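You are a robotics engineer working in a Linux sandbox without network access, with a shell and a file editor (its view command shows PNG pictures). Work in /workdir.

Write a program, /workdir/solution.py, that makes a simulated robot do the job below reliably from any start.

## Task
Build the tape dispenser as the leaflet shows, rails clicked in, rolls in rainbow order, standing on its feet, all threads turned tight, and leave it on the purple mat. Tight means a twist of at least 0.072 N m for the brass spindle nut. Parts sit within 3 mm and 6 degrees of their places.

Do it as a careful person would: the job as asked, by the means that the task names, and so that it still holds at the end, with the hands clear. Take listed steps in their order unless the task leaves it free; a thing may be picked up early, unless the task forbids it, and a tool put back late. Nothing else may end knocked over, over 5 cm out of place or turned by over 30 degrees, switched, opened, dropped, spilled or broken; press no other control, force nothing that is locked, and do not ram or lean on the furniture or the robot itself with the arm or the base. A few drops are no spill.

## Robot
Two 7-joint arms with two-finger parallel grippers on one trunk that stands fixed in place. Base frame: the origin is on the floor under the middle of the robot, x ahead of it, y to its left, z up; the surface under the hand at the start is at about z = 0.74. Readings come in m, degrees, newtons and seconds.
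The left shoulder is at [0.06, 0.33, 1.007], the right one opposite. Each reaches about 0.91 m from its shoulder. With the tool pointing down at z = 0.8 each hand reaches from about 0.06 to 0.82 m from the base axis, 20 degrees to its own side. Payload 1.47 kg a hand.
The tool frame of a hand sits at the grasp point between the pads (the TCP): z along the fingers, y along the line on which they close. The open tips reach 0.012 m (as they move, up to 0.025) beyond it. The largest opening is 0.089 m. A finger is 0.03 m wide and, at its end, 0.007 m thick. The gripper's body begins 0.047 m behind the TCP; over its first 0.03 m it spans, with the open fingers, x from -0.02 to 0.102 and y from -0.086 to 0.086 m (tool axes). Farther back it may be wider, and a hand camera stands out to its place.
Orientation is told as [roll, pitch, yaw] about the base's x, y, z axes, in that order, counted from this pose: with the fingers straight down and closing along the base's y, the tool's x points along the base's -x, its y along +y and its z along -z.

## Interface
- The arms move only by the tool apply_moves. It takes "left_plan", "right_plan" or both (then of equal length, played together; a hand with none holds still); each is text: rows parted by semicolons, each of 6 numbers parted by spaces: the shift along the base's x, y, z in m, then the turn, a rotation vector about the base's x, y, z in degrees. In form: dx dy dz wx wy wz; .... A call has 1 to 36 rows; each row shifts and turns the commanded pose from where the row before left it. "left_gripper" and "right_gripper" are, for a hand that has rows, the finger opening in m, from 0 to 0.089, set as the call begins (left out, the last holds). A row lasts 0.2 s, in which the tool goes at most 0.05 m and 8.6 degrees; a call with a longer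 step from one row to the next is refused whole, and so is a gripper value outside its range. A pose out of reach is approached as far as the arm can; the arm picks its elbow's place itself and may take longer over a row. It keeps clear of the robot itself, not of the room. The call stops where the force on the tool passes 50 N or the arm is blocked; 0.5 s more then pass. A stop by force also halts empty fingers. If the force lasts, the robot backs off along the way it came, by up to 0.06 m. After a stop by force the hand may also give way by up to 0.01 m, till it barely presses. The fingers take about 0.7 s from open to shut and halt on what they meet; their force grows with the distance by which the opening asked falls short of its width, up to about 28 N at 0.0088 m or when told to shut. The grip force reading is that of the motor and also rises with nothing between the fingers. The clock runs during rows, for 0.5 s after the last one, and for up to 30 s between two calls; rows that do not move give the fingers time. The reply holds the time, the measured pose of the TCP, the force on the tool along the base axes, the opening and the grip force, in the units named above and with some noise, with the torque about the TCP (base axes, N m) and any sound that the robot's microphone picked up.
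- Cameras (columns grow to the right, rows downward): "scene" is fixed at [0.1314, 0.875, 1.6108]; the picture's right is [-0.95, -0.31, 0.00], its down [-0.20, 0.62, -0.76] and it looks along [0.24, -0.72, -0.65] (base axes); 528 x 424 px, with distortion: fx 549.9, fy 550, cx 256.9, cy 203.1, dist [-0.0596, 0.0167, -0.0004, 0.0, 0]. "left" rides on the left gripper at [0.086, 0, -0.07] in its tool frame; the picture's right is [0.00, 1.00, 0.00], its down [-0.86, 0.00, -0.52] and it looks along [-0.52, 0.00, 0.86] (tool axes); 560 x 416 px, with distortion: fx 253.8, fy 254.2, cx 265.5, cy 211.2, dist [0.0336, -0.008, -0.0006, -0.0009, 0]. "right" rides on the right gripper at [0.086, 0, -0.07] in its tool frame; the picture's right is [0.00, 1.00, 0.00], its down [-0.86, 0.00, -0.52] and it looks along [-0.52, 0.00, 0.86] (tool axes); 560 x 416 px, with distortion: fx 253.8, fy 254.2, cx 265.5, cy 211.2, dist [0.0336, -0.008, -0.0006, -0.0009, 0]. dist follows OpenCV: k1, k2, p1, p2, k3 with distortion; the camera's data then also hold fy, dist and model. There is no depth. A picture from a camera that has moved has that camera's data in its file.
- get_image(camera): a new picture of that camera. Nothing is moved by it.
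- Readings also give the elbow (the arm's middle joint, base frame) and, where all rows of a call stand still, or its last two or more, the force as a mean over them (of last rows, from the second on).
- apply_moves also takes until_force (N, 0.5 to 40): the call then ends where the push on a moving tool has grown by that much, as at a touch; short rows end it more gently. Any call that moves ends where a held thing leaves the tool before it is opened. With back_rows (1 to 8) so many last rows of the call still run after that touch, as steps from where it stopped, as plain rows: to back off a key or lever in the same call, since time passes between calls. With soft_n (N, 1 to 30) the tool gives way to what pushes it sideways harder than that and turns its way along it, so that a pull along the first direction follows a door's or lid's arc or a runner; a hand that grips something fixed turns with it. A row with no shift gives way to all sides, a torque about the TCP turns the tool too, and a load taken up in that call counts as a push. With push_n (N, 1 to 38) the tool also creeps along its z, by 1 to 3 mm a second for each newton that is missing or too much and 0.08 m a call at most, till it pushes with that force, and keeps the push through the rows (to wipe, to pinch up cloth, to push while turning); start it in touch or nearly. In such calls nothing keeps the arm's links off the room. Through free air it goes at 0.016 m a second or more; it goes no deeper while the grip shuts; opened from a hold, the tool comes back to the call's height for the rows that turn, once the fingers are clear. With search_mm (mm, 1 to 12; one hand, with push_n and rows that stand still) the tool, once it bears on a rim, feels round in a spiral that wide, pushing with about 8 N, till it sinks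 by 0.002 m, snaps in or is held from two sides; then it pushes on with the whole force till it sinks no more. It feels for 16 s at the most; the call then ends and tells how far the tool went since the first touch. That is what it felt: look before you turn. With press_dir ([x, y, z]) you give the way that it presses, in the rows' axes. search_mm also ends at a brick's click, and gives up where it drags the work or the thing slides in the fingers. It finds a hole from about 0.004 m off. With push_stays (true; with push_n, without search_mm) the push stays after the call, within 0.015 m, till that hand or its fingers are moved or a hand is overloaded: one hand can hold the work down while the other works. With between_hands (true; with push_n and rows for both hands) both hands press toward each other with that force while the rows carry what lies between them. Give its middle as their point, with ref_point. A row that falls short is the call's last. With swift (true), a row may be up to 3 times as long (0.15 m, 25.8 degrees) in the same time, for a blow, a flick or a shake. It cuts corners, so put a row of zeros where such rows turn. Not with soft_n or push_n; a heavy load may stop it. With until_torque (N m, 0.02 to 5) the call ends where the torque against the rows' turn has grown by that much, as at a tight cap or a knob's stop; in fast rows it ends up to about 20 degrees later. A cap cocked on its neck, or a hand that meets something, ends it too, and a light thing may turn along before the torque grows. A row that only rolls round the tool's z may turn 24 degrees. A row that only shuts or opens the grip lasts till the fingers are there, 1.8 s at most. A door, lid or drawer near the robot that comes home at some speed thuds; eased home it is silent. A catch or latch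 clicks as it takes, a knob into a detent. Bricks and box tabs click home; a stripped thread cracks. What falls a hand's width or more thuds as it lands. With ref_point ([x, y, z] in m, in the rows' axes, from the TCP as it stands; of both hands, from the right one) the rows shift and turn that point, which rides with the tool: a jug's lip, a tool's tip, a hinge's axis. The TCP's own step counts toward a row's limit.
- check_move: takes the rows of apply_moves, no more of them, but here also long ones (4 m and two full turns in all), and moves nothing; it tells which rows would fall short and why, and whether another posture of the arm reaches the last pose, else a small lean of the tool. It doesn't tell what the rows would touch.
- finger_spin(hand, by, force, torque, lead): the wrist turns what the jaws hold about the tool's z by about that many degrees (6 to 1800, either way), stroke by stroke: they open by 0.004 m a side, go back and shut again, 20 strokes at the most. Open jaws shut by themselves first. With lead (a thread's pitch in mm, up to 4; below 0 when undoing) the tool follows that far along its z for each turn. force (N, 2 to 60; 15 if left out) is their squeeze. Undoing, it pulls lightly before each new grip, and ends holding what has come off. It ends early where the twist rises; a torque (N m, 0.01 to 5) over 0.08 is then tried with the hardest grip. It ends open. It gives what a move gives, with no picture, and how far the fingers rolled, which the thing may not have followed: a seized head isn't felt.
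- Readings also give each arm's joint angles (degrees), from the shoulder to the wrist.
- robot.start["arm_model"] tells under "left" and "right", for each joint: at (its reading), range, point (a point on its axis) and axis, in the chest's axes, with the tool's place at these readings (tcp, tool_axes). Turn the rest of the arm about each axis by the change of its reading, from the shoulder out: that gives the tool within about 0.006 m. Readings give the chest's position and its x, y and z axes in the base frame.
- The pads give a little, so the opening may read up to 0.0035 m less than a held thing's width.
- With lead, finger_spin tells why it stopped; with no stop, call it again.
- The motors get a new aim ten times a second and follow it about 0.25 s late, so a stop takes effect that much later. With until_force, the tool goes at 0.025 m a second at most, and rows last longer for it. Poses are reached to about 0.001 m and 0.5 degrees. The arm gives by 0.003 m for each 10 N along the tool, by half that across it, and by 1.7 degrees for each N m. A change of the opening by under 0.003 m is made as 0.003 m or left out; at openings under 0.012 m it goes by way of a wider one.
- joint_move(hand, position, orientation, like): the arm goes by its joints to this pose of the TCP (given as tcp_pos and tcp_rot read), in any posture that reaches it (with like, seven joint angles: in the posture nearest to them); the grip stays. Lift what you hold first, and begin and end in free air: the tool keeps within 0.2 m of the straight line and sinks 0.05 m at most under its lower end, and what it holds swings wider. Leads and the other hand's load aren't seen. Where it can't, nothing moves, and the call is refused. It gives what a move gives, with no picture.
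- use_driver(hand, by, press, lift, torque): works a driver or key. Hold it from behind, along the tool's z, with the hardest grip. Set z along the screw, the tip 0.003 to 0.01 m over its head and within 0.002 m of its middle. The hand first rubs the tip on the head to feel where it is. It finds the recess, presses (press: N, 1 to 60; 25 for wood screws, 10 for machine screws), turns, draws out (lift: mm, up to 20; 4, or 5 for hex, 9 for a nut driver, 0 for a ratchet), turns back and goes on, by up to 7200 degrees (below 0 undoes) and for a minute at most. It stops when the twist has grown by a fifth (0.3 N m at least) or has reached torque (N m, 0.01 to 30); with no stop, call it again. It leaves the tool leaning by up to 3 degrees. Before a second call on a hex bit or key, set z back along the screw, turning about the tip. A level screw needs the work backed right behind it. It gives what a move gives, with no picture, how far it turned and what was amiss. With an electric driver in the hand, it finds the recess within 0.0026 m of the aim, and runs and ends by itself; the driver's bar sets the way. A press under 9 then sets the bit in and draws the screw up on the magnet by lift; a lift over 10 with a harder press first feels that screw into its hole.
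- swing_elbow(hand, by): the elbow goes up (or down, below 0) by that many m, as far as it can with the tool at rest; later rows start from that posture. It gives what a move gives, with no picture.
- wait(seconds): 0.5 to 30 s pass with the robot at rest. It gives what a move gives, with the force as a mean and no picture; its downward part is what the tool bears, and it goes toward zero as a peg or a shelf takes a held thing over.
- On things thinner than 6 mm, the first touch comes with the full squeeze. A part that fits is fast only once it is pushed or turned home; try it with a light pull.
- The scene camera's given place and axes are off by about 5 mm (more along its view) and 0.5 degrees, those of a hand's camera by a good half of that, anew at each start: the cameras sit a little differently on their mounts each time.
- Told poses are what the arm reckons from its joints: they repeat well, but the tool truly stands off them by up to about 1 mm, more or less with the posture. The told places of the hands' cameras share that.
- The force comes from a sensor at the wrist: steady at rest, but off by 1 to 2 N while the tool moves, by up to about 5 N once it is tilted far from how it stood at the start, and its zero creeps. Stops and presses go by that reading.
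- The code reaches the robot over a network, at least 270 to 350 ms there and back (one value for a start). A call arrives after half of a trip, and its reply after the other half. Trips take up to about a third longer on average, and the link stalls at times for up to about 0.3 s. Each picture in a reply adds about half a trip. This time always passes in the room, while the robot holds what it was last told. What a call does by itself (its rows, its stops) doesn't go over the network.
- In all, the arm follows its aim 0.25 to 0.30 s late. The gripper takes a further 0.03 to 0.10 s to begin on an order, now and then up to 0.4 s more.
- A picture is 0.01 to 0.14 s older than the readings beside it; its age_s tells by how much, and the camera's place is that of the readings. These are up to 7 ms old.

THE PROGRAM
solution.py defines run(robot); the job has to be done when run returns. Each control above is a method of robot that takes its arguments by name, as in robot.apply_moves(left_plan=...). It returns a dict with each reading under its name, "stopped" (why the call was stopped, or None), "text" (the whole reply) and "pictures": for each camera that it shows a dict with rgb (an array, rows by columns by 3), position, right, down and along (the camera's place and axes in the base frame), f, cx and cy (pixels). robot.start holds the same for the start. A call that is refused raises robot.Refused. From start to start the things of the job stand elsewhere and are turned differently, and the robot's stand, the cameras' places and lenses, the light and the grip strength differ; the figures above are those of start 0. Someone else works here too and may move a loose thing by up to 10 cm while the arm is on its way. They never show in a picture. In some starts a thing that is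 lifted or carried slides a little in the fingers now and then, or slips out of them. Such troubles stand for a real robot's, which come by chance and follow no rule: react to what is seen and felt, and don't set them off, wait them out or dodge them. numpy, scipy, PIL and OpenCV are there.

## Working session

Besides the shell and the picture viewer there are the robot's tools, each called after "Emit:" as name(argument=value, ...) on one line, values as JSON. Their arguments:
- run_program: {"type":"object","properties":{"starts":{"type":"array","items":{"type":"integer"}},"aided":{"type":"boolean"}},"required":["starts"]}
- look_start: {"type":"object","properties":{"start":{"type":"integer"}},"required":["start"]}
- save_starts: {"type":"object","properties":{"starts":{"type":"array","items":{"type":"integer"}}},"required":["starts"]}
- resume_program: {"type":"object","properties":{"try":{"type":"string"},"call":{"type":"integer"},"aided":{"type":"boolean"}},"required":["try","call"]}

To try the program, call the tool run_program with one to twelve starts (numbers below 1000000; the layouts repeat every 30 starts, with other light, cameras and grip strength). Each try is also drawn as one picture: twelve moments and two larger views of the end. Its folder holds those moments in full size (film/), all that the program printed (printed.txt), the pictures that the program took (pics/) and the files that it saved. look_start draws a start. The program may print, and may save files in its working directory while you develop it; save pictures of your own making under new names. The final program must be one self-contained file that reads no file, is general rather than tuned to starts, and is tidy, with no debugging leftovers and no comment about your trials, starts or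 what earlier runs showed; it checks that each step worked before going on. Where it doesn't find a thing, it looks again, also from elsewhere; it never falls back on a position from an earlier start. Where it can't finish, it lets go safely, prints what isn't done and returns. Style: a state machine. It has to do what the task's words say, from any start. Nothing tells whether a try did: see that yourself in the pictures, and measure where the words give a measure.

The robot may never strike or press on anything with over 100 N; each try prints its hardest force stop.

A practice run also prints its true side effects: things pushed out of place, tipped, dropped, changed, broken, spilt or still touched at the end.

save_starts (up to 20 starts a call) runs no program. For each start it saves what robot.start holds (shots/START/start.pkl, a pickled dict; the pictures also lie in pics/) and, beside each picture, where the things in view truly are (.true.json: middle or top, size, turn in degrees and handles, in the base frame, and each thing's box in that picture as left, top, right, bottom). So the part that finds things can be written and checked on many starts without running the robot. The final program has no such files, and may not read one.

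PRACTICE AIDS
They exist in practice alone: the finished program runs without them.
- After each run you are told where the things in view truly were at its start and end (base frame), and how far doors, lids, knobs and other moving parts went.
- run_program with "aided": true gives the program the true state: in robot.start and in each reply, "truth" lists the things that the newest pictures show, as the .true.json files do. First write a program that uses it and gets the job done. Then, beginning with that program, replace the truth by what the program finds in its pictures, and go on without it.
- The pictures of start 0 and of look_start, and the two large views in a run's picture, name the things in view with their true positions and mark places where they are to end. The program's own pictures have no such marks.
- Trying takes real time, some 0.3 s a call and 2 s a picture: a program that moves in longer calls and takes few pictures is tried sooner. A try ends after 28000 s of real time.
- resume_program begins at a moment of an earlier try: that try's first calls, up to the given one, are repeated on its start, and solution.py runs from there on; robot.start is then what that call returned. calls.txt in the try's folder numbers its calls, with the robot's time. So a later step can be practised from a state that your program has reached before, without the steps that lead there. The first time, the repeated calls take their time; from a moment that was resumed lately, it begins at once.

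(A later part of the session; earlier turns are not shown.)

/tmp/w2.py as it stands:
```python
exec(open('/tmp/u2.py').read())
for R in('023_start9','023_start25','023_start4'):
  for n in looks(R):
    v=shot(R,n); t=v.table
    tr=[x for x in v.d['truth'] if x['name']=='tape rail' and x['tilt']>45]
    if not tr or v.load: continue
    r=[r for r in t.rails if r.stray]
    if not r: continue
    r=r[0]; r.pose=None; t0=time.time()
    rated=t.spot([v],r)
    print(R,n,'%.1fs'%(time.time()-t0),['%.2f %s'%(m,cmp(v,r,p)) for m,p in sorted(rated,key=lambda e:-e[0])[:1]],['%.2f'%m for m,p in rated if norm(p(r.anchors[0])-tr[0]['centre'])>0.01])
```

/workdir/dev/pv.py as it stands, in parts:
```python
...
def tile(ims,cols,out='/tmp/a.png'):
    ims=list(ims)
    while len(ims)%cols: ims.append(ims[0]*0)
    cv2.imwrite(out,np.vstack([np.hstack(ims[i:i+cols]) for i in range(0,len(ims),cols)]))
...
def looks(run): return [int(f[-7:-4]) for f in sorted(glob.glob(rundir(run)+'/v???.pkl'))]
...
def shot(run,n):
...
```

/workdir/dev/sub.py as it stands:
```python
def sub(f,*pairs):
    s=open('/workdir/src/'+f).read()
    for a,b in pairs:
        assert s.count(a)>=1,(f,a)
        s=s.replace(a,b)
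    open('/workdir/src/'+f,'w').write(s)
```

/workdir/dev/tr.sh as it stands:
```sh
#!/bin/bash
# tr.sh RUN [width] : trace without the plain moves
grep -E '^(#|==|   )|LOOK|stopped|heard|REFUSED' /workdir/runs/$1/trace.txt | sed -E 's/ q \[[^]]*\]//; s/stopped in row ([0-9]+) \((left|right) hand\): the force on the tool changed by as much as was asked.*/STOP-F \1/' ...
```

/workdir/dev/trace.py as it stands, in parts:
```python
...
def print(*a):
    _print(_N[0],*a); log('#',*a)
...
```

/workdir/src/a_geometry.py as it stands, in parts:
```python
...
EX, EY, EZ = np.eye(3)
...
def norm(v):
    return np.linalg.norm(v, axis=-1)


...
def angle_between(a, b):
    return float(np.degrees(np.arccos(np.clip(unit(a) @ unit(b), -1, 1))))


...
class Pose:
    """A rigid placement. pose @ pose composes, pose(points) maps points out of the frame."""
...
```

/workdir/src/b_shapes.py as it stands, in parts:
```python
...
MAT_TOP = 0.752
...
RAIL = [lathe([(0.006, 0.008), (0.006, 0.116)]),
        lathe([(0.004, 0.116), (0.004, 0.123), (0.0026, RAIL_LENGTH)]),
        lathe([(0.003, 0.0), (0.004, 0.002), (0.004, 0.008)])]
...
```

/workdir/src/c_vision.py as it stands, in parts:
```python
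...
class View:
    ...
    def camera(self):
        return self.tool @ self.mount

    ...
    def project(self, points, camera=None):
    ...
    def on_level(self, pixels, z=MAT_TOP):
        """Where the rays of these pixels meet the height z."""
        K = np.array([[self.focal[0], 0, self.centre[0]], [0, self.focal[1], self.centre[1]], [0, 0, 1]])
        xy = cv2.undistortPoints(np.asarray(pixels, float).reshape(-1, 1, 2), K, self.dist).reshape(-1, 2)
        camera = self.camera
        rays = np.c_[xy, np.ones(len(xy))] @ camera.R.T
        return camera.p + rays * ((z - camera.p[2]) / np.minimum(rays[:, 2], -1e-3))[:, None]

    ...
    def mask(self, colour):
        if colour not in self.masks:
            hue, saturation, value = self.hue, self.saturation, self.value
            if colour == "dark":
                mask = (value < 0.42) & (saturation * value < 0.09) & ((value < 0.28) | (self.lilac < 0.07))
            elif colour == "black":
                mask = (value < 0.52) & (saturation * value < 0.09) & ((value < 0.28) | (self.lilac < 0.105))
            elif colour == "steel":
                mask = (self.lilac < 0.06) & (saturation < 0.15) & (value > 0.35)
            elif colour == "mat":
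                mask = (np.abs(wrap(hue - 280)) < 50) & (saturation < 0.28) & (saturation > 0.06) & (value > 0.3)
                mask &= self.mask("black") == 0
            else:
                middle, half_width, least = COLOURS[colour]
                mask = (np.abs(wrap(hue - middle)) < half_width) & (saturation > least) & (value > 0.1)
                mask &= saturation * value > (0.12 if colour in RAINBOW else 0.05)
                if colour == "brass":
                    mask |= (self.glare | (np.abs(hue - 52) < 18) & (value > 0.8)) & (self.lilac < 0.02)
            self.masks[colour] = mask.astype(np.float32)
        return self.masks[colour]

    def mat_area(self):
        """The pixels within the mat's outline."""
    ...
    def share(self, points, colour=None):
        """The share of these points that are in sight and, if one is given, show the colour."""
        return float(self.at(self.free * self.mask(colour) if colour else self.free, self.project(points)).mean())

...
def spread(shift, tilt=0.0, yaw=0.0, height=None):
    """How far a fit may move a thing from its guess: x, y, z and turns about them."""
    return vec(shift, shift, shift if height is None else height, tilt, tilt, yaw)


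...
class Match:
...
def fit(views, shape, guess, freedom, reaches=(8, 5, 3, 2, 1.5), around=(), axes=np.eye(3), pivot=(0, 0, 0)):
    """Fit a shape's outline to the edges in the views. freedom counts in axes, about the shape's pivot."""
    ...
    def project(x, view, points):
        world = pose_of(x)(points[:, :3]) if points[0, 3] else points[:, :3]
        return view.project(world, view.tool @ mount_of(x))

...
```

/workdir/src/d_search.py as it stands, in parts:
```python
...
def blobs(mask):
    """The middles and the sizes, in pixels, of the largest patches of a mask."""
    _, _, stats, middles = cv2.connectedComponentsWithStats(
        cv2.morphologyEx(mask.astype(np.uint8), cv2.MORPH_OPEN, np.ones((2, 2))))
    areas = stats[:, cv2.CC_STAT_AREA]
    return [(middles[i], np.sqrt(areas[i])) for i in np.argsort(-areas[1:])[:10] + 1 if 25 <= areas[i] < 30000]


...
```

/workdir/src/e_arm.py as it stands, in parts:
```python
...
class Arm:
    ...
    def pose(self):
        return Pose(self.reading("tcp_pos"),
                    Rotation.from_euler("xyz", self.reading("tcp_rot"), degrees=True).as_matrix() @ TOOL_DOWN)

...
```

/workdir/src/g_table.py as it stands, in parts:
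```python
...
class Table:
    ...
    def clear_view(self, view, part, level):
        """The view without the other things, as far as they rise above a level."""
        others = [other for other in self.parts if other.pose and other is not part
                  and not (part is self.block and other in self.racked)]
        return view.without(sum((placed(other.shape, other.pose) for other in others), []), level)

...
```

Emit:
run_program(starts=[9,25,13,16], aided=true)

```text
start 9: the program ran to its end; ended at 1230 s after 536 calls; force stops 0; side effects: none; picture: runs/024_start9/film.png
truly, at the start (base frame, m): purple mat top [0.439, -0.033, 0.752], turned -91.0 degrees; dispenser frame middle [0.484, -0.037, 0.822], turned -91.0 degrees; red washi roll middle [0.447, 0.102, 0.759], turned 89.0 degrees; orange washi roll middle [0.534, 0.241, 0.759], turned 89.0 degrees; yellow washi roll middle [0.449, 0.242, 0.759], turned 89.0 degrees; green washi roll middle [0.532, 0.101, 0.759], turned 89.0 degrees; teal washi roll middle [0.533, 0.171, 0.759], turned 89.0 degrees; blue washi roll middle [0.45, 0.312, 0.759], turned 89.0 degrees; purple washi roll middle [0.535, 0.311, 0.759], turned 89.0 degrees; end plate middle [0.432, -0.216, 0.758], turned -91.0 degrees; tape rail middle [0.551, -0.257, 0.819], turned 89.0 degrees; tape rail middle [0.55, -0.313, 0.819], turned 89.0 degrees; brass spindle nut middle [0.44, -0.333, 0.759], turned 89.0 degrees; purple project board middle [0.439, -0.033, 0.764], turned -91.0 degrees; black washi roll middle [0.448, 0.172, 0.759], turned 89.0 degrees; dispenser leaflet middle [0.826, -0.077, 0.873], turned -85.0 degrees
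truly, at the end (base frame, m): purple mat top [0.439, -0.033, 0.752], turned -91.0 degrees; dispenser frame middle [0.484, -0.037, 0.822], turned -91.0 degrees; red washi roll middle [0.447, 0.102, 0.759], turned 89.0 degrees; orange washi roll middle [0.534, 0.241, 0.759], turned 89.0 degrees; yellow washi roll middle [0.449, 0.242, 0.759], turned 89.0 degrees; green washi roll middle [0.532, 0.101, 0.759], turned 89.0 degrees; teal washi roll middle [0.533, 0.171, 0.759], turned 89.0 degrees; blue washi roll middle [0.45, 0.312, 0.759], turned 89.0 degrees; purple washi roll middle [0.535, 0.311, 0.759], turned 89.0 degrees; end plate middle [0.432, -0.216, 0.758], turned -91.0 degrees; tape rail middle [0.528, -0.12, 0.815], turned 108.0 degrees; brass spindle nut middle [0.44, -0.333, 0.759], turned 89.0 degrees; letter b peg middle [0.578, -0.613, 0.764], turned -180.0 degrees; black washi roll middle [0.448, 0.172, 0.759], turned 89.0 degrees; letter peg holder middle [0.62, -0.655, 0.749], turned -90.0 degrees
20 DROP first rail 0.67 [ 0.5271 -0.1197  0.7696]
23 Setback: the first rail slipped out of the fingers.
62 Setback: the first rail is nowhere to be seen.
98 Setback: the first rail is nowhere to be seen.
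135 Setback: the first rail is nowhere to be seen.
172 Setback: the first rail is nowhere to be seen.
208 Setback: the first rail is nowhere to be seen.
245 Setback: the first rail is nowhere to be seen.
281 Setback: the first rail is nowhere to be seen.
317 Setback: the first rail is nowhere to be seen.
353 Setback: the first rail is nowhere to be seen.
390 Setback: the first rail is nowhere to be seen.
426 Setback: the first rail is nowhere to be seen.
462 Setback: the first rail is nowhere to be seen.
499 Setback: the first rail is nowhere to be seen.
535 Setback: the first rail is nowhere to be seen.
536 Not done: fit the first rail, fit the second rail, fit the red roll, fit the orange roll, fit the yellow roll, fit the green roll, fit the teal roll, fit the blue roll, fit the purple roll, fit the end plate, fit the nut, see the dispenser stand on its feet.

start 25: the program ran to its end; ended at 1241 s after 588 calls; force stops 0; side effects: none; picture: runs/024_start25/film.png
truly, at the start (base frame, m): purple mat top [0.452, -0.079, 0.752], turned -87.0 degrees; dispenser frame middle [0.497, -0.079, 0.822], turned -87.0 degrees; red washi roll middle [0.449, 0.057, 0.759], turned 93.0 degrees; orange washi roll middle [0.526, 0.201, 0.759], turned 93.0 degrees; yellow washi roll middle [0.441, 0.196, 0.759], turned 93.0 degrees; green washi roll middle [0.534, 0.061, 0.759], turned 93.0 degrees; teal washi roll middle [0.53, 0.131, 0.759], turned 93.0 degrees; blue washi roll middle [0.437, 0.266, 0.759], turned 93.0 degrees; purple washi roll middle [0.522, 0.271, 0.759], turned 93.0 degrees; end plate middle [0.457, -0.261, 0.758], turned -87.0 degrees; tape rail middle [0.579, -0.294, 0.819], turned 93.0 degrees; tape rail middle [0.582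, -0.35, 0.819], turned 93.0 degrees; brass spindle nut middle [0.474, -0.378, 0.759], turned 93.0 degrees; black washi roll middle [0.445, 0.126, 0.759], turned 93.0 degrees; purple project board middle [0.452, -0.079, 0.764], turned -87.0 degrees
truly, at the end (base frame, m): purple mat top [0.452, -0.079, 0.752], turned -87.0 degrees; dispenser frame middle [0.496, -0.079, 0.822], turned -87.0 degrees; red washi roll middle [0.449, 0.057, 0.759], turned 93.0 degrees; orange washi roll middle [0.526, 0.201, 0.759], turned 93.0 degrees; yellow washi roll middle [0.441, 0.196, 0.759], turned 93.0 degrees; green washi roll middle [0.534, 0.061, 0.759], turned 93.0 degrees; teal washi roll middle [0.53, 0.131, 0.759], turned 93.0 degrees; blue washi roll middle [0.437, 0.266, 0.759], turned 93.0 degrees; purple washi roll middle [0.522, 0.271, 0.759], turned 93.0 degrees; end plate middle [0.457, -0.261, 0.758], turned -87.0 degrees; tape rail middle [0.541, -0.266, 0.815], turned 115.0 degrees; brass spindle nut middle [0.474, -0.378, 0.759], turned 93.0 degrees; letter e peg middle [0.62, -0.642, 0.764], turned 0.0 degrees; black washi roll middle [0.445, 0.126, 0.759], turned 93.0 degrees
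20 DROP first rail 0.65 [ 0.5473 -0.1574  0.7696]
23 Setback: the first rail slipped out of the fingers.
60 The first rail is on.
67 DROP second rail 0.35 [ 0.5423 -0.265   0.8062]
70 Setback: the second rail slipped out of the fingers.
105 Setback: the second rail is nowhere to be seen.
140 Setback: the second rail is nowhere to be seen.
174 Setback: the second rail is nowhere to be seen.
208 Setback: the second rail is nowhere to be seen.
244 Setback: the second rail is nowhere to be seen.
278 Setback: the second rail is nowhere to be seen.
312 Setback: the second rail is nowhere to be seen.
346 Setback: the second rail is nowhere to be seen.
380 Setback: the second rail is nowhere to be seen.
414 Setback: the second rail is nowhere to be seen.
449 Setback: the second rail is nowhere to be seen.
484 Setback: the second rail is nowhere to be seen.
518 Setback: the second rail is nowhere to be seen.
552 Setback: the second rail is nowhere to be seen.
587 Setback: the second rail is nowhere to be seen.
588 Not done: fit the second rail, fit the red roll, fit the orange roll, fit the yellow roll, fit the green roll, fit the teal roll, fit the blue roll, fit the purple roll, fit the end plate, fit the nut, see the dispenser stand on its feet.

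start 13: the program ran to its end; ended at 241 s after 110 calls; force stops 0; side effects: none; picture: runs/024_start13/film.png
truly, at the start (base frame, m): purple mat top [0.54, -0.149, 0.752], turned -92.0 degrees; dispenser frame middle [0.585, -0.153, 0.822], turned -92.0 degrees; red washi roll middle [0.55, -0.014, 0.759], turned 88.0 degrees; orange washi roll middle [0.64, 0.123, 0.759], turned 88.0 degrees; yellow washi roll middle [0.555, 0.126, 0.759], turned 88.0 degrees; green washi roll middle [0.635, -0.017, 0.759], turned 88.0 degrees; teal washi roll middle [0.637, 0.053, 0.759], turned 88.0 degrees; blue washi roll middle [0.558, 0.196, 0.759], turned 88.0 degrees; purple washi roll middle [0.642, 0.193, 0.759], turned 88.0 degrees; end plate middle [0.528, -0.332, 0.758], turned -92.0 degrees; tape rail middle [0.647, -0.375, 0.819], turned 88.0 degrees; tape rail middle [0.645, -0.431, 0.819], turned 88.0 degrees; brass spindle nut middle [0.534, -0.449, 0.759], turned 88.0 degrees; black washi roll middle [0.552, 0.056, 0.759], turned 88.0 degrees; purple project board middle [0.54, -0.149, 0.764], turned -92.0 degrees
truly, at the end (base frame, m): purple mat top [0.54, -0.149, 0.752], turned -92.0 degrees; dispenser frame middle [0.449, -0.121, 0.822], turned -104.0 degrees; red washi roll middle [0.55, -0.014, 0.759], turned 88.0 degrees; orange washi roll middle [0.64, 0.123, 0.759], turned 88.0 degrees; yellow washi roll middle [0.555, 0.126, 0.759], turned 88.0 degrees; green washi roll middle [0.635, -0.017, 0.759], turned 88.0 degrees; teal washi roll middle [0.637, 0.053, 0.759], turned 88.0 degrees; blue washi roll middle [0.558, 0.196, 0.759], turned 88.0 degrees; purple washi roll middle [0.642, 0.193, 0.759], turned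 88.0 degrees; end plate middle [0.528, -0.332, 0.758], turned -92.0 degrees; tape rail middle [0.479, -0.141, 0.819], turned 87.0 degrees; tape rail middle [0.414, -0.125, 0.819], turned -131.0 degrees; brass spindle nut middle [0.48, -0.466, 0.759], turned 87.0 degrees; purple project board middle [0.54, -0.149, 0.764], turned -92.0 degrees; black washi roll middle [0.552, 0.056, 0.759], turned 88.0 degrees
32 DROP first rail 0.78 [ 0.5047 -0.1808  0.7797]
35 Setback: the first rail slipped out of the fingers.
63 The first rail is on.
70 DROP second rail 0.12 [ 0.6307 -0.4126  0.8059]
73 Setback: the second rail slipped out of the fingers.
110 The second rail is on.

start 16: the program ran to its end; ended at 1185 s after 556 calls; force stops 0; side effects: none; picture: runs/024_start16/film.png
truly, at the start (base frame, m): purple mat top [0.475, -0.135, 0.752], turned -89.0 degrees; dispenser frame middle [0.52, -0.137, 0.822], turned -89.0 degrees; red washi roll middle [0.479, 0.001, 0.759], turned 91.0 degrees; orange washi roll middle [0.562, 0.142, 0.759], turned 91.0 degrees; yellow washi roll middle [0.477, 0.141, 0.759], turned 91.0 degrees; green washi roll middle [0.564, 0.002, 0.759], turned 91.0 degrees; teal washi roll middle [0.563, 0.072, 0.759], turned 91.0 degrees; blue washi roll middle [0.476, 0.21, 0.759], turned 91.0 degrees; purple washi roll middle [0.561, 0.212, 0.759], turned 91.0 degrees; end plate middle [0.473, -0.318, 0.758], turned -89.0 degrees; tape rail middle [0.593, -0.355, 0.819], turned 91.0 degrees; tape rail middle [0.594, -0.411, 0.819], turned 91.0 degrees; brass spindle nut middle [0.484, -0.434, 0.759], turned 91.0 degrees; purple project board middle [0.475, -0.135, 0.764], turned -89.0 degrees; black washi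 roll middle [0.478, 0.071, 0.759], turned 91.0 degrees
truly, at the end (base frame, m): purple mat top [0.475, -0.135, 0.752], turned -89.0 degrees; dispenser frame middle [0.407, -0.134, 0.822], turned -124.0 degrees; red washi roll middle [0.479, 0.001, 0.759], turned 91.0 degrees; orange washi roll middle [0.562, 0.142, 0.759], turned 91.0 degrees; yellow washi roll middle [0.477, 0.141, 0.759], turned 91.0 degrees; green washi roll middle [0.564, 0.002, 0.759], turned 91.0 degrees; teal washi roll middle [0.563, 0.072, 0.759], turned 91.0 degrees; blue washi roll middle [0.476, 0.211, 0.759], turned 91.0 degrees; purple washi roll middle [0.561, 0.212, 0.759], turned 91.0 degrees; end plate middle [0.473, -0.318, 0.758], turned -89.0 degrees; tape rail middle [0.459, -0.241, 0.815], turned 106.0 degrees; brass spindle nut middle [0.484, -0.434, 0.759], turned 91.0 degrees; purple project board middle [0.475, -0.135, 0.764], turned -89.0 degrees
32 DROP first rail 0.89 [ 0.429  -0.1624  0.7949]
35 Setback: the first rail slipped out of the fingers.
53 The first rail is on.
60 DROP second rail 0.61 [ 0.4602 -0.2397  0.8396]
63 Setback: the second rail slipped out of the fingers.
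95 Setback: the second rail is nowhere to be seen.
129 Setback: the second rail is nowhere to be seen.
162 Setback: the second rail is nowhere to be seen.
195 Setback: the second rail is nowhere to be seen.
227 Setback: the second rail is nowhere to be seen.
260 Setback: the second rail is nowhere to be seen.
293 Setback: the second rail is nowhere to be seen.
325 Setback: the second rail is nowhere to be seen.
358 Setback: the second rail is nowhere to be seen.
391 Setback: the second rail is nowhere to be seen.
424 Setback: the second rail is nowhere to be seen.
457 Setback: the second rail is nowhere to be seen.
490 Setback: the second rail is nowhere to be seen.
523 Setback: the second rail is nowhere to be seen.
555 Setback: the second rail is nowhere to be seen.
556 Not done: fit the second rail, fit the red roll, fit the orange roll, fit the yellow roll, fit the green roll, fit the teal roll, fit the blue roll, fit the purple roll, fit the end plate, fit the nut, see the dispenser stand on its feet.
```

```bash
cd /workdir && cat > /tmp/w4.py <<'E'
exec(open('/tmp/u2.py').read())
ims=[]
for R,n0,xy in(('024_start9',23,(0.528,-0.12)),('024_start25',70,(0.541,-0.266)),('024_start16',63,(0.459,-0.241))):
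    for n in [n for n in looks(R) if n>n0][:6]:
        v=shot(R,n); p=Pose((*xy,MAT_TOP)); c=v.project(p((0,0,0.07)))
        x0=int(np.clip(c[0]-110,0,340)); y0=int(np.clip(c[1]-110,0,196))
        ims.append(cv2.resize(v.rgb[y0:y0+220,x0:x0+220,::-1],None,fx=1.5,fy=1.5,interpolation=cv2.INTER_CUBIC))
tile(ims,6)
E
python /tmp/w4.py; dev/tr.sh 024_start13 170 | sed -n '/DROP/,$p' | head -120
```

```text
# DROP first rail 0.78 [ 0.5047 -0.1808  0.7797]
# Setback: the first rail slipped out of the fingers.
== RECOVER after call 35 t78 cpu 3
== SURVEY after call 36 t80 cpu 3
38 LOOK right None 
   settle first rail True 0.80 0.75  [ 0.4988 -0.1818  0.758 ] err [ 0.2  1.8 -0.2] tilt 90/90.0
== FETCH after call 38 t83 cpu 4
40 LOOK right None 
   settle first rail True 0.76 0.83 0.76 raw 0.82 moved [-0.9 -0.1  0. ] err [ 1.1  1.8 -0.2] tilt 90/90.0
42 LOOK right None 
   settle first rail True 0.77 0.83 0.76 raw 0.83 moved [-0.6  0.3  0. ] err [ 1.7  1.7 -0.2] tilt 90/90.0
44 LOOK right None 
   settle first rail True 0.76 0.80 0.74 raw 0.82 moved [-0.2 -0.4  0. ] err [ 1.7  0.9 -0.2] tilt 90/90.0
46 LOOK right None 
   settle first rail True 0.74 0.79 0.75 raw 0.80 moved [-0.1  0.2  0. ] err [ 1.8  0.7 -0.2] tilt 90/90.0
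48 LOOK right None 
   settle first rail True 0.75 0.80 0.79 raw 0.81 moved [-1.4  1.   0. ] err [ 3.3  0.5 -0.2] tilt 90/90.0
== FIT after call 52 t116 cpu 15
54 LOOK right first rail err [-0.6  2.2 -1.4] tilt 0/0.1
   gauge first rail 0.93 0.94 0.86 0.93 0.85 0.63 139 [1.8 0.  2.1] [-0.2 -0.5  0.2] err [0.  1.9 1.4] tilt 0/0.5
   settle frame True 0.95 raw 0.95 moved [-0.9 -0.1  0. ] err [ 0.8  0.8 -0.5] tilt 0/0.0 yaw -15.0/-14.8
61 t132 apply r 2 {} [0.4975, -0.1607, 0.8664] [-1.0, -45.4, 136.1] F [-1.9, -0.9, 14.5] T [0.35, 0.37, -0.01] w 0.012 27.4  ['heard: snap']
# The first rail is on.
== FETCH after call 63 t135 cpu 15
65 LOOK right None 
   settle rail block True 0.88 raw 0.88 moved [-0.6 -0.8  0. ] (unseen)
== FIT after call 69 t150 cpu 16
# DROP second rail 0.12 [ 0.6307 -0.4126  0.8059]
# Setback: the second rail slipped out of the fingers.
== RECOVER after call 73 t158 cpu 16
== SURVEY after call 73 t158 cpu 16
75 LOOK right None 
   settle second rail True 0.90 0.85  [ 0.6126 -0.4112  0.758 ] err [ 1.4  1.5 -0.2] tilt 90/90.0
== FETCH after call 75 t163 cpu 17
77 LOOK right None 
   settle second rail True 0.84 0.90 0.84 raw 0.90 moved [ 0.7 -1.   0. ] err [ 0.7  2.  -0.2] tilt 90/90.0
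79 LOOK right None 
   settle second rail True 0.79 0.85 0.84 raw 0.85 moved [-0.7 -0.1  0. ] err [ 1.4  2.  -0.2] tilt 90/90.0
== SET_DOWN after call 83 t179 cpu 20
85 t189 apply r 12 {'until_force': 4} [0.3945, 0.0568, 0.78] [0.0, 0.4, -45.3] F [-0.4, -0.8, 0.3] T [0.1, -0.05, 0.0] w 0.0116 28.1 STOP-F 12
== SURVEY after call 87 t193 cpu 20
89 LOOK right None 
   settle second rail True 0.89 0.88 0.85  [0.381  0.0776 0.758 ] err [ 0.   2.6 -0.2] tilt 90/90.0
== FETCH after call 89 t198 cpu 21
91 LOOK right None 
   settle second rail True 0.71 0.77 0.76 raw 0.77 moved [0.6 0.2 0. ] err [-1.   2.  -0.2] tilt 90/90.0
93 LOOK right None 
   settle second rail True 0.73 0.78 0.77 raw 0.79 moved [-0.1 -0.1  0. ] err [-1.1  1.9 -0.2] tilt 90/90.0
== FIT after call 97 t216 cpu 24
99 LOOK right second rail err [ 2.6  0.6 -0.4] tilt 0/0.2
   gauge second rail 0.98 0.98 0.96 0.89 0.77 0.79 122 [1.1 0.  1.8] [ 0.1 -0.7 -0.1] err [1.5 0.6 1.6] tilt 0/0.8
   settle frame True 0.97 raw 0.97 moved [0.1 0.2 0. ] err [ 0.7  0.7 -0.5] tilt 0/0.0 yaw -14.0/-14.5
108 t238 apply r 2 {} [0.3905, -0.1266, 0.8508] [0.0, -46.0, 5.3] F [-2.4, -2.3, 16.1] T [0.1, -0.34, 0.0] w 0.0116 27.7  ['heard: snap']
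# The second rail is on.
```

View /tmp/a.png

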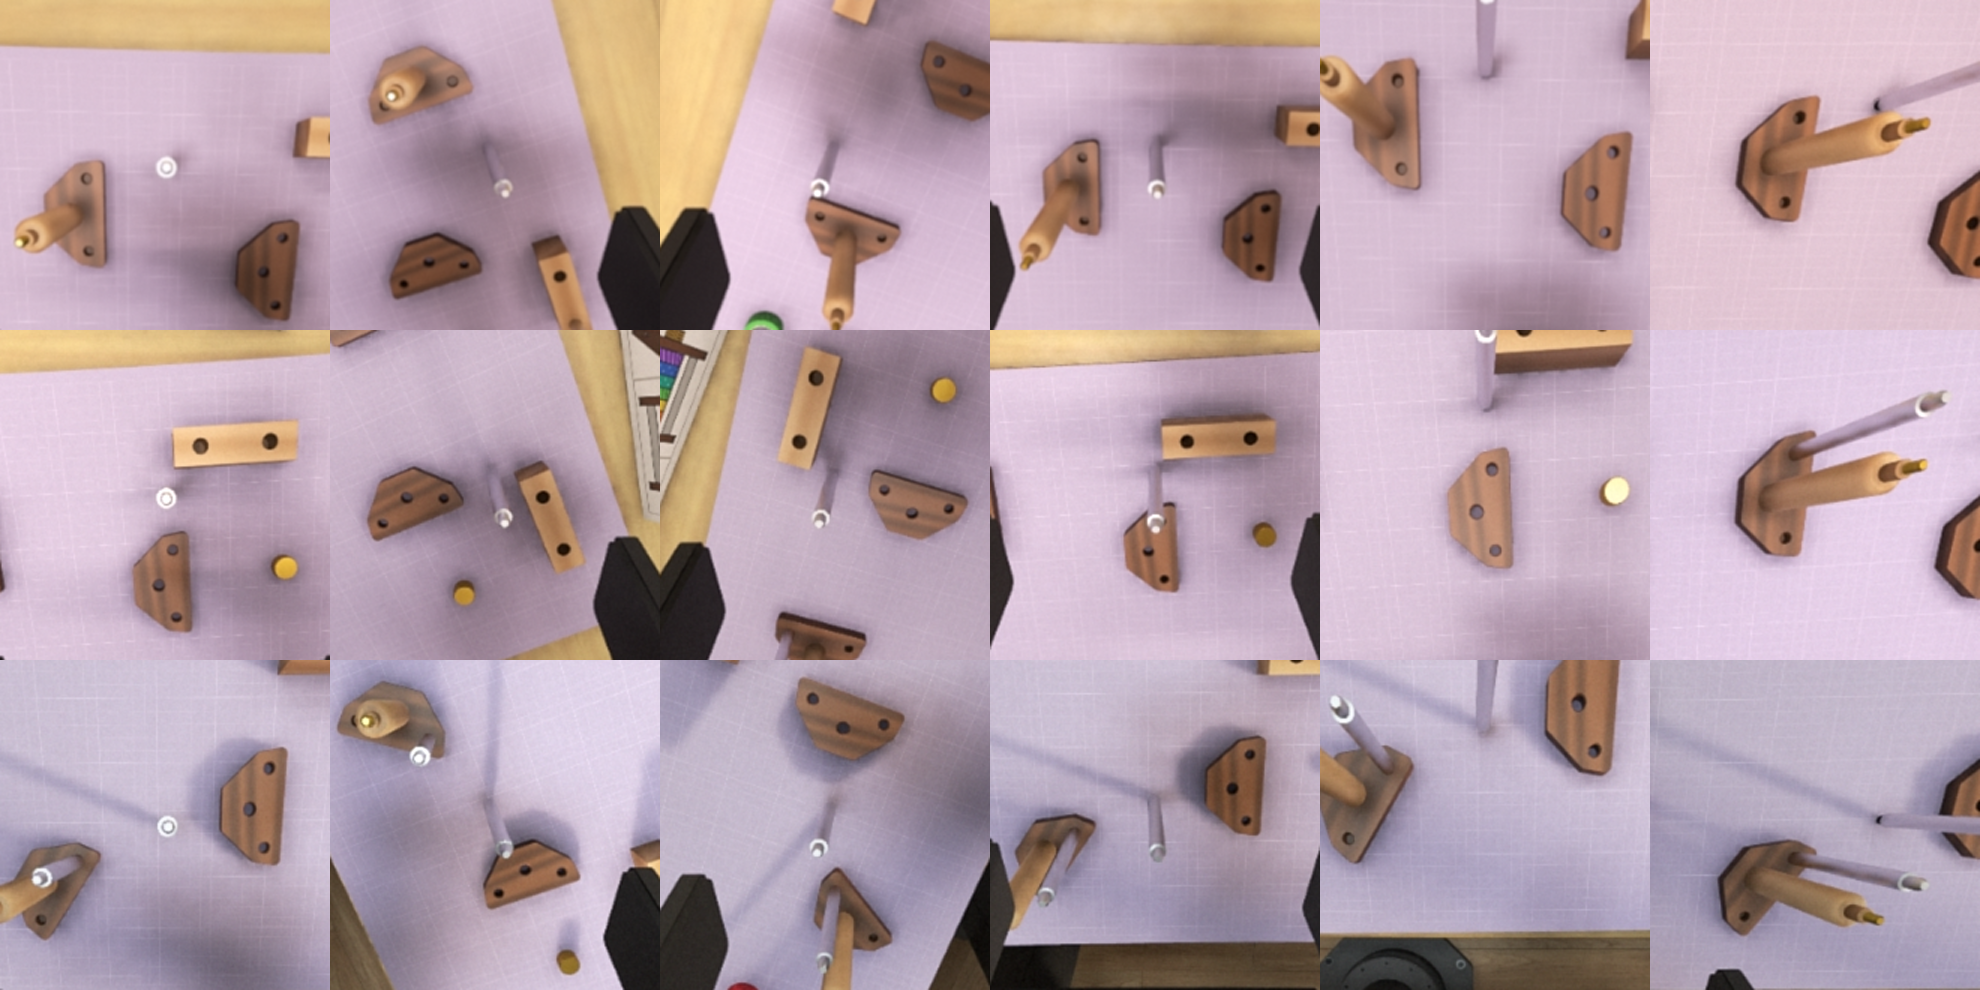

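```bash
cd /workdir && cat > /tmp/w5.py <<'E'
exec(open('/tmp/u2.py').read())
def standing(t,v,r):
    clear=t.clear_view(v,r,MAT_TOP+0.02); mask=clear.mask('steel')*clear.free; out=[]
    for middle,size in blobs(mask*v.mat_area()):
        top=v.on_level(middle,MAT_TOP+0.119)[0]; g=Pose(top-0.119*EZ)
        cv=t.clear_view(v,r,MAT_TOP+0.13)
        m=fit([clear],r.shape,g,spread(0.003,height=0),reaches=(8,5,3,2,1.5))
        out.append((m,size,angle_between(v.camera.p-top,EZ)))
    return out
for R,n0,xy in(('024_start9',23,(0.528,-0.12)),('024_start25',70,(0.541,-0.266)),('024_start16',63,(0.459,-0.241)),('024_start13',35,(0,0)),('023_start4',20,(0,0)),('023_start25',20,(0,0))):
    for n in [n for n in looks(R) if n>n0][:13]:
        v=shot(R,n); t=v.table; r=[r for r in t.rails if r.stray and r not in t.frame.fitted and r in t.to_fit]
        if not r or v.load: continue
        r=r[0]; r.pose=None
        o=standing(t,v,r); vis=v.share(Pose((*xy,MAT_TOP))(RAIL[1].vertices))
        print(R[2:],n,'vis %.1f'%vis,*[('TRUE ' if norm(m.pose.p[:2]-xy)<0.006 else '')+'%.2f/%d s%d a%d'%(m.support,m.count,s,a)+(' %s'%np.round((m.pose.p[:2]-xy)*1000,1) if norm(m.pose.p[:2]-xy)<0.006 else '')+' |' for m,s,a in o if m.support>0.45 or norm(m.pose.p[:2]-xy)<0.006])
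E
python /tmp/w5.py
```

```text
4_start9 28 vis 1.0 TRUE 1.00/21 s10 a0 [-0.5  0.1] |
4_start9 30 vis 1.0
4_start9 32 vis 1.0 TRUE 0.96/45 s9 a22 [-0.3 -0.2] |
4_start9 34 vis 1.0
4_start9 36 vis 0.0
4_start9 39 vis 0.0 0.48/23 s8 a3 |
4_start9 42 vis 1.0 TRUE 0.81/78 s6 a28 [-4.  -3.9] | TRUE 0.87/82 s5 a30 [-0.9 -0.1] |
4_start9 44 vis 1.0 TRUE 0.72/71 s5 a26 [-4.5  3.4] | TRUE 0.75/75 s5 a28 [-0.8 -0.3] |
4_start9 47 vis 0.5 0.46/41 s10 a15 | 0.67/21 s5 a2 |
4_start9 50 vis 1.0 TRUE 0.92/48 s9 a24 [-0.5 -0.3] |
4_start9 53 vis 0.0 0.46/56 s13 a19 |
4_start9 56 vis 0.0
4_start9 59 vis 0.0
4_start25 72 vis 1.0 TRUE 1.00/20 s9 a1 [-0.6  0.4] |
4_start25 74 vis 1.0
4_start25 76 vis 1.0
4_start25 78 vis 1.0
4_start25 80 vis 0.0
4_start25 83 vis 0.0 0.50/42 s6 a13 |
4_start25 86 vis 1.0
4_start25 88 vis 1.0
4_start25 90 vis 0.0
4_start25 92 vis 1.0 TRUE 0.75/24 s7 a4 [-0.6  0.8] |
4_start25 95 vis 0.0 0.48/50 s13 a17 |
4_start25 98 vis 0.0
4_start25 101 vis 0.0
4_start16 65 vis 1.0
4_start16 67 vis 1.0
4_start16 69 vis 1.0
4_start16 71 vis 1.0
4_start16 73 vis 0.0
4_start16 75 vis 0.0 0.52/21 s16 a0 | 0.47/49 s7 a15 |
4_start16 77 vis 1.0
4_start16 79 vis 1.0
4_start16 81 vis 0.0 0.46/41 s11 a16 |
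4_start16 83 vis 1.0
4_start16 86 vis 0.0
4_start16 89 vis 0.0
4_start16 92 vis 0.0
4_start13 38 vis 0.0 0.74/31 s16 a10 |
4_start13 40 vis 0.0
4_start13 42 vis 0.0
4_start13 44 vis 0.0 0.50/121 s39 a13 |
4_start13 46 vis 0.0 0.51/41 s20 a11 |
4_start13 48 vis 0.0 0.64/135 s38 a18 |
4_start13 75 vis 0.0 0.68/34 s17 a12 |
4_start13 77 vis 0.0 0.52/75 s21 a24 |
4_start13 79 vis 0.0
4_start13 89 vis 0.0 0.52/21 s17 a0 | 0.47/66 s11 a22 |
4_start13 91 vis 0.0 0.54/35 s20 a7 | 0.56/34 s8 a22 |
3_start4 26 vis 0.0
3_start4 28 vis 0.0
3_start4 30 vis 0.0 0.63/115 s41 a13 |
3_start4 56 vis 0.0
3_start4 58 vis 0.0 0.50/36 s22 a7 |
3_start4 60 vis 0.0 0.48/118 s41 a14 |
3_start25 26 vis 0.0 0.55/33 s17 a9 |
3_start25 28 vis 0.0
3_start25 30 vis 0.0
3_start25 40 vis 0.0
3_start25 42 vis 0.0
3_start25 44 vis 0.0 0.58/113 s11 a38 |
3_start25 54 vis 0.0 0.50/20 s17 a0 |
3_start25 56 vis 0.0
3_start25 58 vis 0.0 0.58/114 s9 a38 |
3_start25 68 vis 0.0
3_start25 70 vis 0.0 0.49/53 s26 a9 |
3_start25 72 vis 0.0 0.52/112 s6 a38 |
3_start25 82 vis 0.0
```

```bash
cd /workdir && cat > /tmp/w4.py <<'E'
exec(open('/tmp/u2.py').read())
ims=[];ms=[]
for R,n0,xy in(('024_start9',23,(0.528,-0.12)),('024_start25',70,(0.541,-0.266)),('024_start16',63,(0.459,-0.241))):
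    for n in [n for n in looks(R) if n>n0][:4]:
        v=shot(R,n); p=Pose((*xy,MAT_TOP)); c=v.project(p((0,0,0.12)))
        x0=int(np.clip(c[0]-25,0,510)); y0=int(np.clip(c[1]-25,0,366)); S=np.s_[y0:y0+50,x0:x0+50]
        up=lambda a:cv2.resize(np.ascontiguousarray(a),None,fx=3,fy=3,interpolation=cv2.INTER_NEAREST)
        g=lambda a:np.dstack([np.clip(a*255,0,255).astype(np.uint8)]*3)
        ims.append(np.vstack([up(v.rgb[S][:,:,::-1]),up(g(v.lilac[S]*5)),up(g(v.mask('steel')[S])),up(g((v.lilac[S]<0.09)&(v.saturation[S]<0.15)))]))
tile(ims,12)
E
python /tmp/w4.py
```

```text
(no output)
```

View /tmp/a.png

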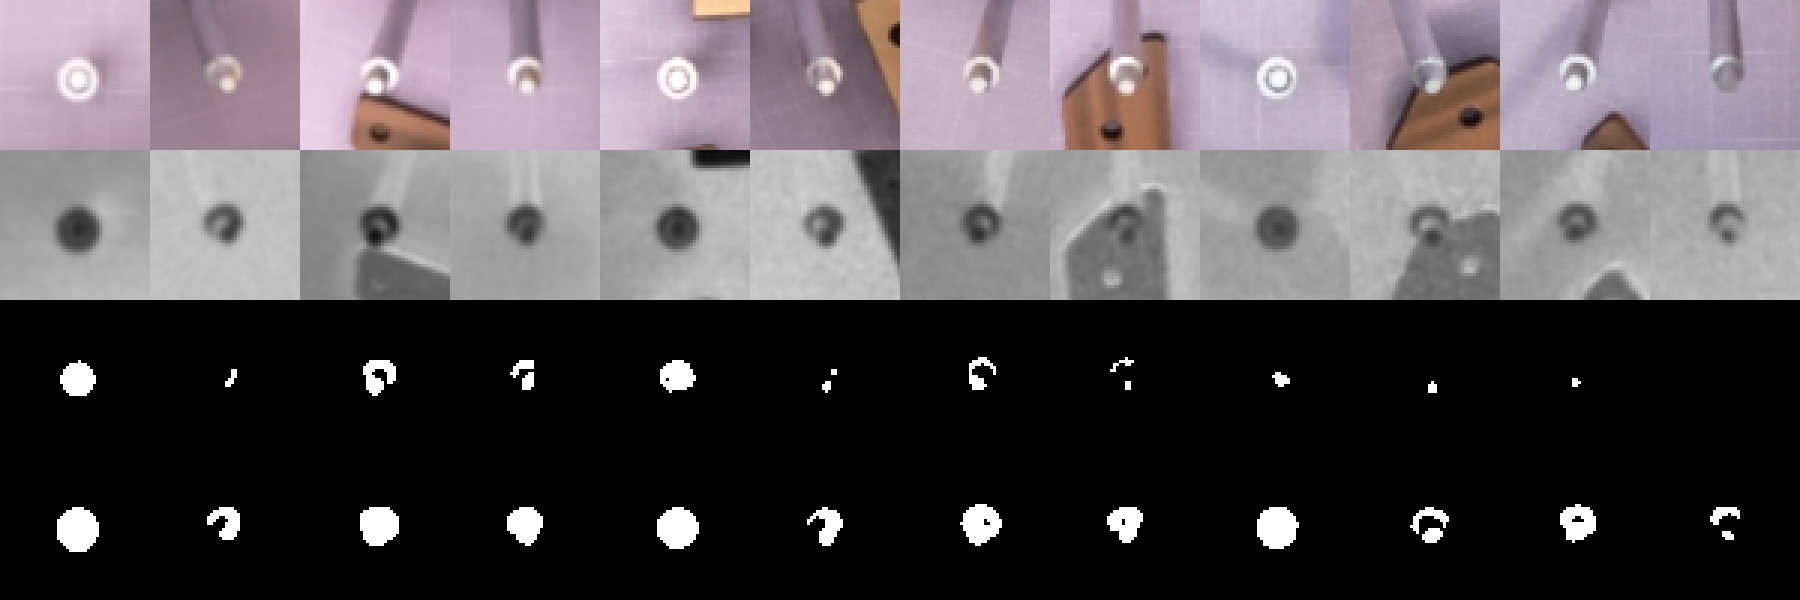

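```bash
cd /workdir && python - <<'E'
exec(open('dev/sub.py').read())
sub('c_vision.py',
('''                mask = (self.lilac < 0.06) & (saturation < 0.15) & (value > 0.35)
''','''                greyer = cv2.morphologyEx(self.lilac, cv2.MORPH_BLACKHAT, np.ones((25, 25))) > 0.045
                mask = (greyer | (self.lilac < 0.06)) & (saturation < 0.15) & (value > 0.35)
'''))
E
python /tmp/w5.py | awk '/vis 1.0/ || /\|/' | cut -c1-200 | head -64;  python /tmp/w2.py 2>&1 | awk 'NR<14 || NR%4==0' | cut -c1-170
```

```text
4_start9 28 vis 1.0 TRUE 1.00/21 s12 a0 [-0.5  0.1] |
4_start9 30 vis 1.0 TRUE 0.72/46 s10 a22 [-1.   0.5] |
4_start9 32 vis 1.0 TRUE 0.96/45 s11 a22 [-0.3 -0.2] |
4_start9 34 vis 1.0 TRUE 0.76/45 s10 a22 [0.2 0.2] |
4_start9 39 vis 0.0 0.48/21 s20 a1 | 0.45/55 s12 a19 |
4_start9 42 vis 1.0 TRUE 0.79/78 s9 a29 [-3.9 -3.9] | TRUE 0.87/82 s6 a30 [-0.9 -0.1] |
4_start9 44 vis 1.0 TRUE 0.72/72 s11 a27 [-4.3  3.3] |
4_start9 47 vis 0.5 0.49/41 s11 a14 | 0.48/21 s9 a0 |
4_start9 50 vis 1.0 TRUE 0.92/48 s11 a24 [-0.5 -0.3] |
4_start25 72 vis 1.0 TRUE 1.00/20 s12 a1 [-0.7  0.4] |
4_start25 74 vis 1.0 TRUE 0.66/47 s11 a23 [-0.3  0.4] |
4_start25 76 vis 1.0 TRUE 0.73/45 s9 a22 [ 0.2 -0.4] |
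4_start25 78 vis 1.0 TRUE 0.78/51 s10 a26 [-0.1  0.3] |
4_start25 80 vis 0.0 0.63/51 s5 a23 |
4_start25 83 vis 0.0 0.48/21 s19 a1 | 0.48/50 s12 a17 | 0.48/42 s7 a13 |
4_start25 86 vis 1.0 TRUE 0.75/48 s10 a18 [-1.7 -0. ] |
4_start25 88 vis 1.0
4_start25 90 vis 0.0 0.51/41 s18 a17 | 0.46/24 s10 a4 | 0.47/32 s10 a12 |
4_start25 92 vis 1.0 TRUE 0.75/24 s12 a4 [-0.7  0.9] |
4_start16 65 vis 1.0 TRUE 1.00/21 s12 a1 [ 0.2 -0.3] | 0.51/89 s7 a34 |
4_start16 67 vis 1.0 TRUE 0.96/47 s10 a23 [0.8 0. ] |
4_start16 69 vis 1.0 TRUE 0.73/44 s10 a22 [ 1.1 -0.2] |
4_start16 71 vis 1.0 TRUE 0.81/52 s8 a26 [ 0.3 -0. ] | 0.48/69 s5 a32 |
4_start16 75 vis 0.0 0.48/21 s20 a0 | 0.51/49 s8 a14 |
4_start16 77 vis 1.0 TRUE 0.65/48 s11 a20 [ 1.1 -0.9] |
4_start16 79 vis 1.0 TRUE 0.77/56 s11 a25 [0.9 0.4] |
4_start16 81 vis 0.0 0.54/41 s14 a15 | 0.56/34 s7 a13 |
4_start16 83 vis 1.0 TRUE 0.86/57 s9 a32 [0.7 0.3] |
4_start13 38 vis 0.0 0.66/32 s23 a11 |
4_start13 44 vis 0.0 0.49/122 s50 a13 |
4_start13 46 vis 0.0 0.56/41 s27 a10 |
4_start13 48 vis 0.0 0.68/135 s48 a18 |
4_start13 75 vis 0.0 0.59/34 s23 a12 |
4_start13 77 vis 0.0 0.49/75 s28 a24 |
4_start13 91 vis 0.0 0.54/35 s28 a7 |
3_start4 28 vis 0.0 0.51/35 s27 a8 |
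3_start4 30 vis 0.0 0.63/115 s48 a13 |
3_start4 58 vis 0.0 0.50/34 s28 a7 |
3_start4 60 vis 0.0 0.50/114 s50 a13 |
3_start25 26 vis 0.0 0.48/33 s20 a8 |
3_start25 28 vis 0.0 0.55/60 s29 a13 |
3_start25 54 vis 0.0 0.50/20 s23 a0 |
3_start25 70 vis 0.0 0.47/53 s36 a9 |
023_start9 295 0.6s ['1.05 err [ 1.2 -0.6 -0.2] tilt 90/90.0'] []
023_start9 298 0.1s [] []
023_start9 300 0.1s [] []
023_start9 302 0.6s ['1.07 err [ 0.9 -0.1 -0.2] tilt 90/90.0'] []
023_start9 305 0.6s ['1.00 err [ 0.  -1.1 -0.2] tilt 90/90.0'] []
023_start9 308 0.0s [] []
023_start9 311 0.1s [] []
023_start9 314 0.4s [] []
023_start9 316 0.0s [] []
023_start9 319 0.1s [] []
023_start9 322 0.6s [] []
023_start25 26 2.3s ['1.01 err [ 0.  -0.1 -0.2] tilt 90/90.0'] []
023_start25 28 2.2s ['1.06 err [-1.   0.3 -0.2] tilt 90/90.0'] []
023_start25 42 0.7s ['1.10 err [-1.4  0.1 -0.2] tilt 90/90.0'] []
023_start25 58 1.1s ['1.01 err [-3.1 -0.3 -0.2] tilt 90/90.0'] []
023_start25 82 0.7s ['1.05 err [ 1.9 -0.  -0.2] tilt 90/90.0'] []
023_start25 98 0.8s ['1.10 err [-0.1  0.  -0.2] tilt 90/90.0'] []
023_start25 112 1.1s ['1.01 err [-1.7  0.2 -0.2] tilt 90/90.0'] []
023_start25 136 0.7s ['1.06 err [ 1.1 -0.1 -0.2] tilt 90/90.0'] []
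023_start25 152 0.8s ['1.10 err [-0.4  0.5 -0.2] tilt 90/90.0'] []
023_start25 168 1.1s ['1.04 err [-1.5  0.2 -0.2] tilt 90/90.0'] []
023_start25 192 0.7s ['1.06 err [ 0.4  0.5 -0.2] tilt 90/90.0'] []
023_start4 26 1.1s [] []
023_start4 58 0.7s ['1.06 err [ 1.2 -1.2 -0.2] tilt 90/90.0'] []
```

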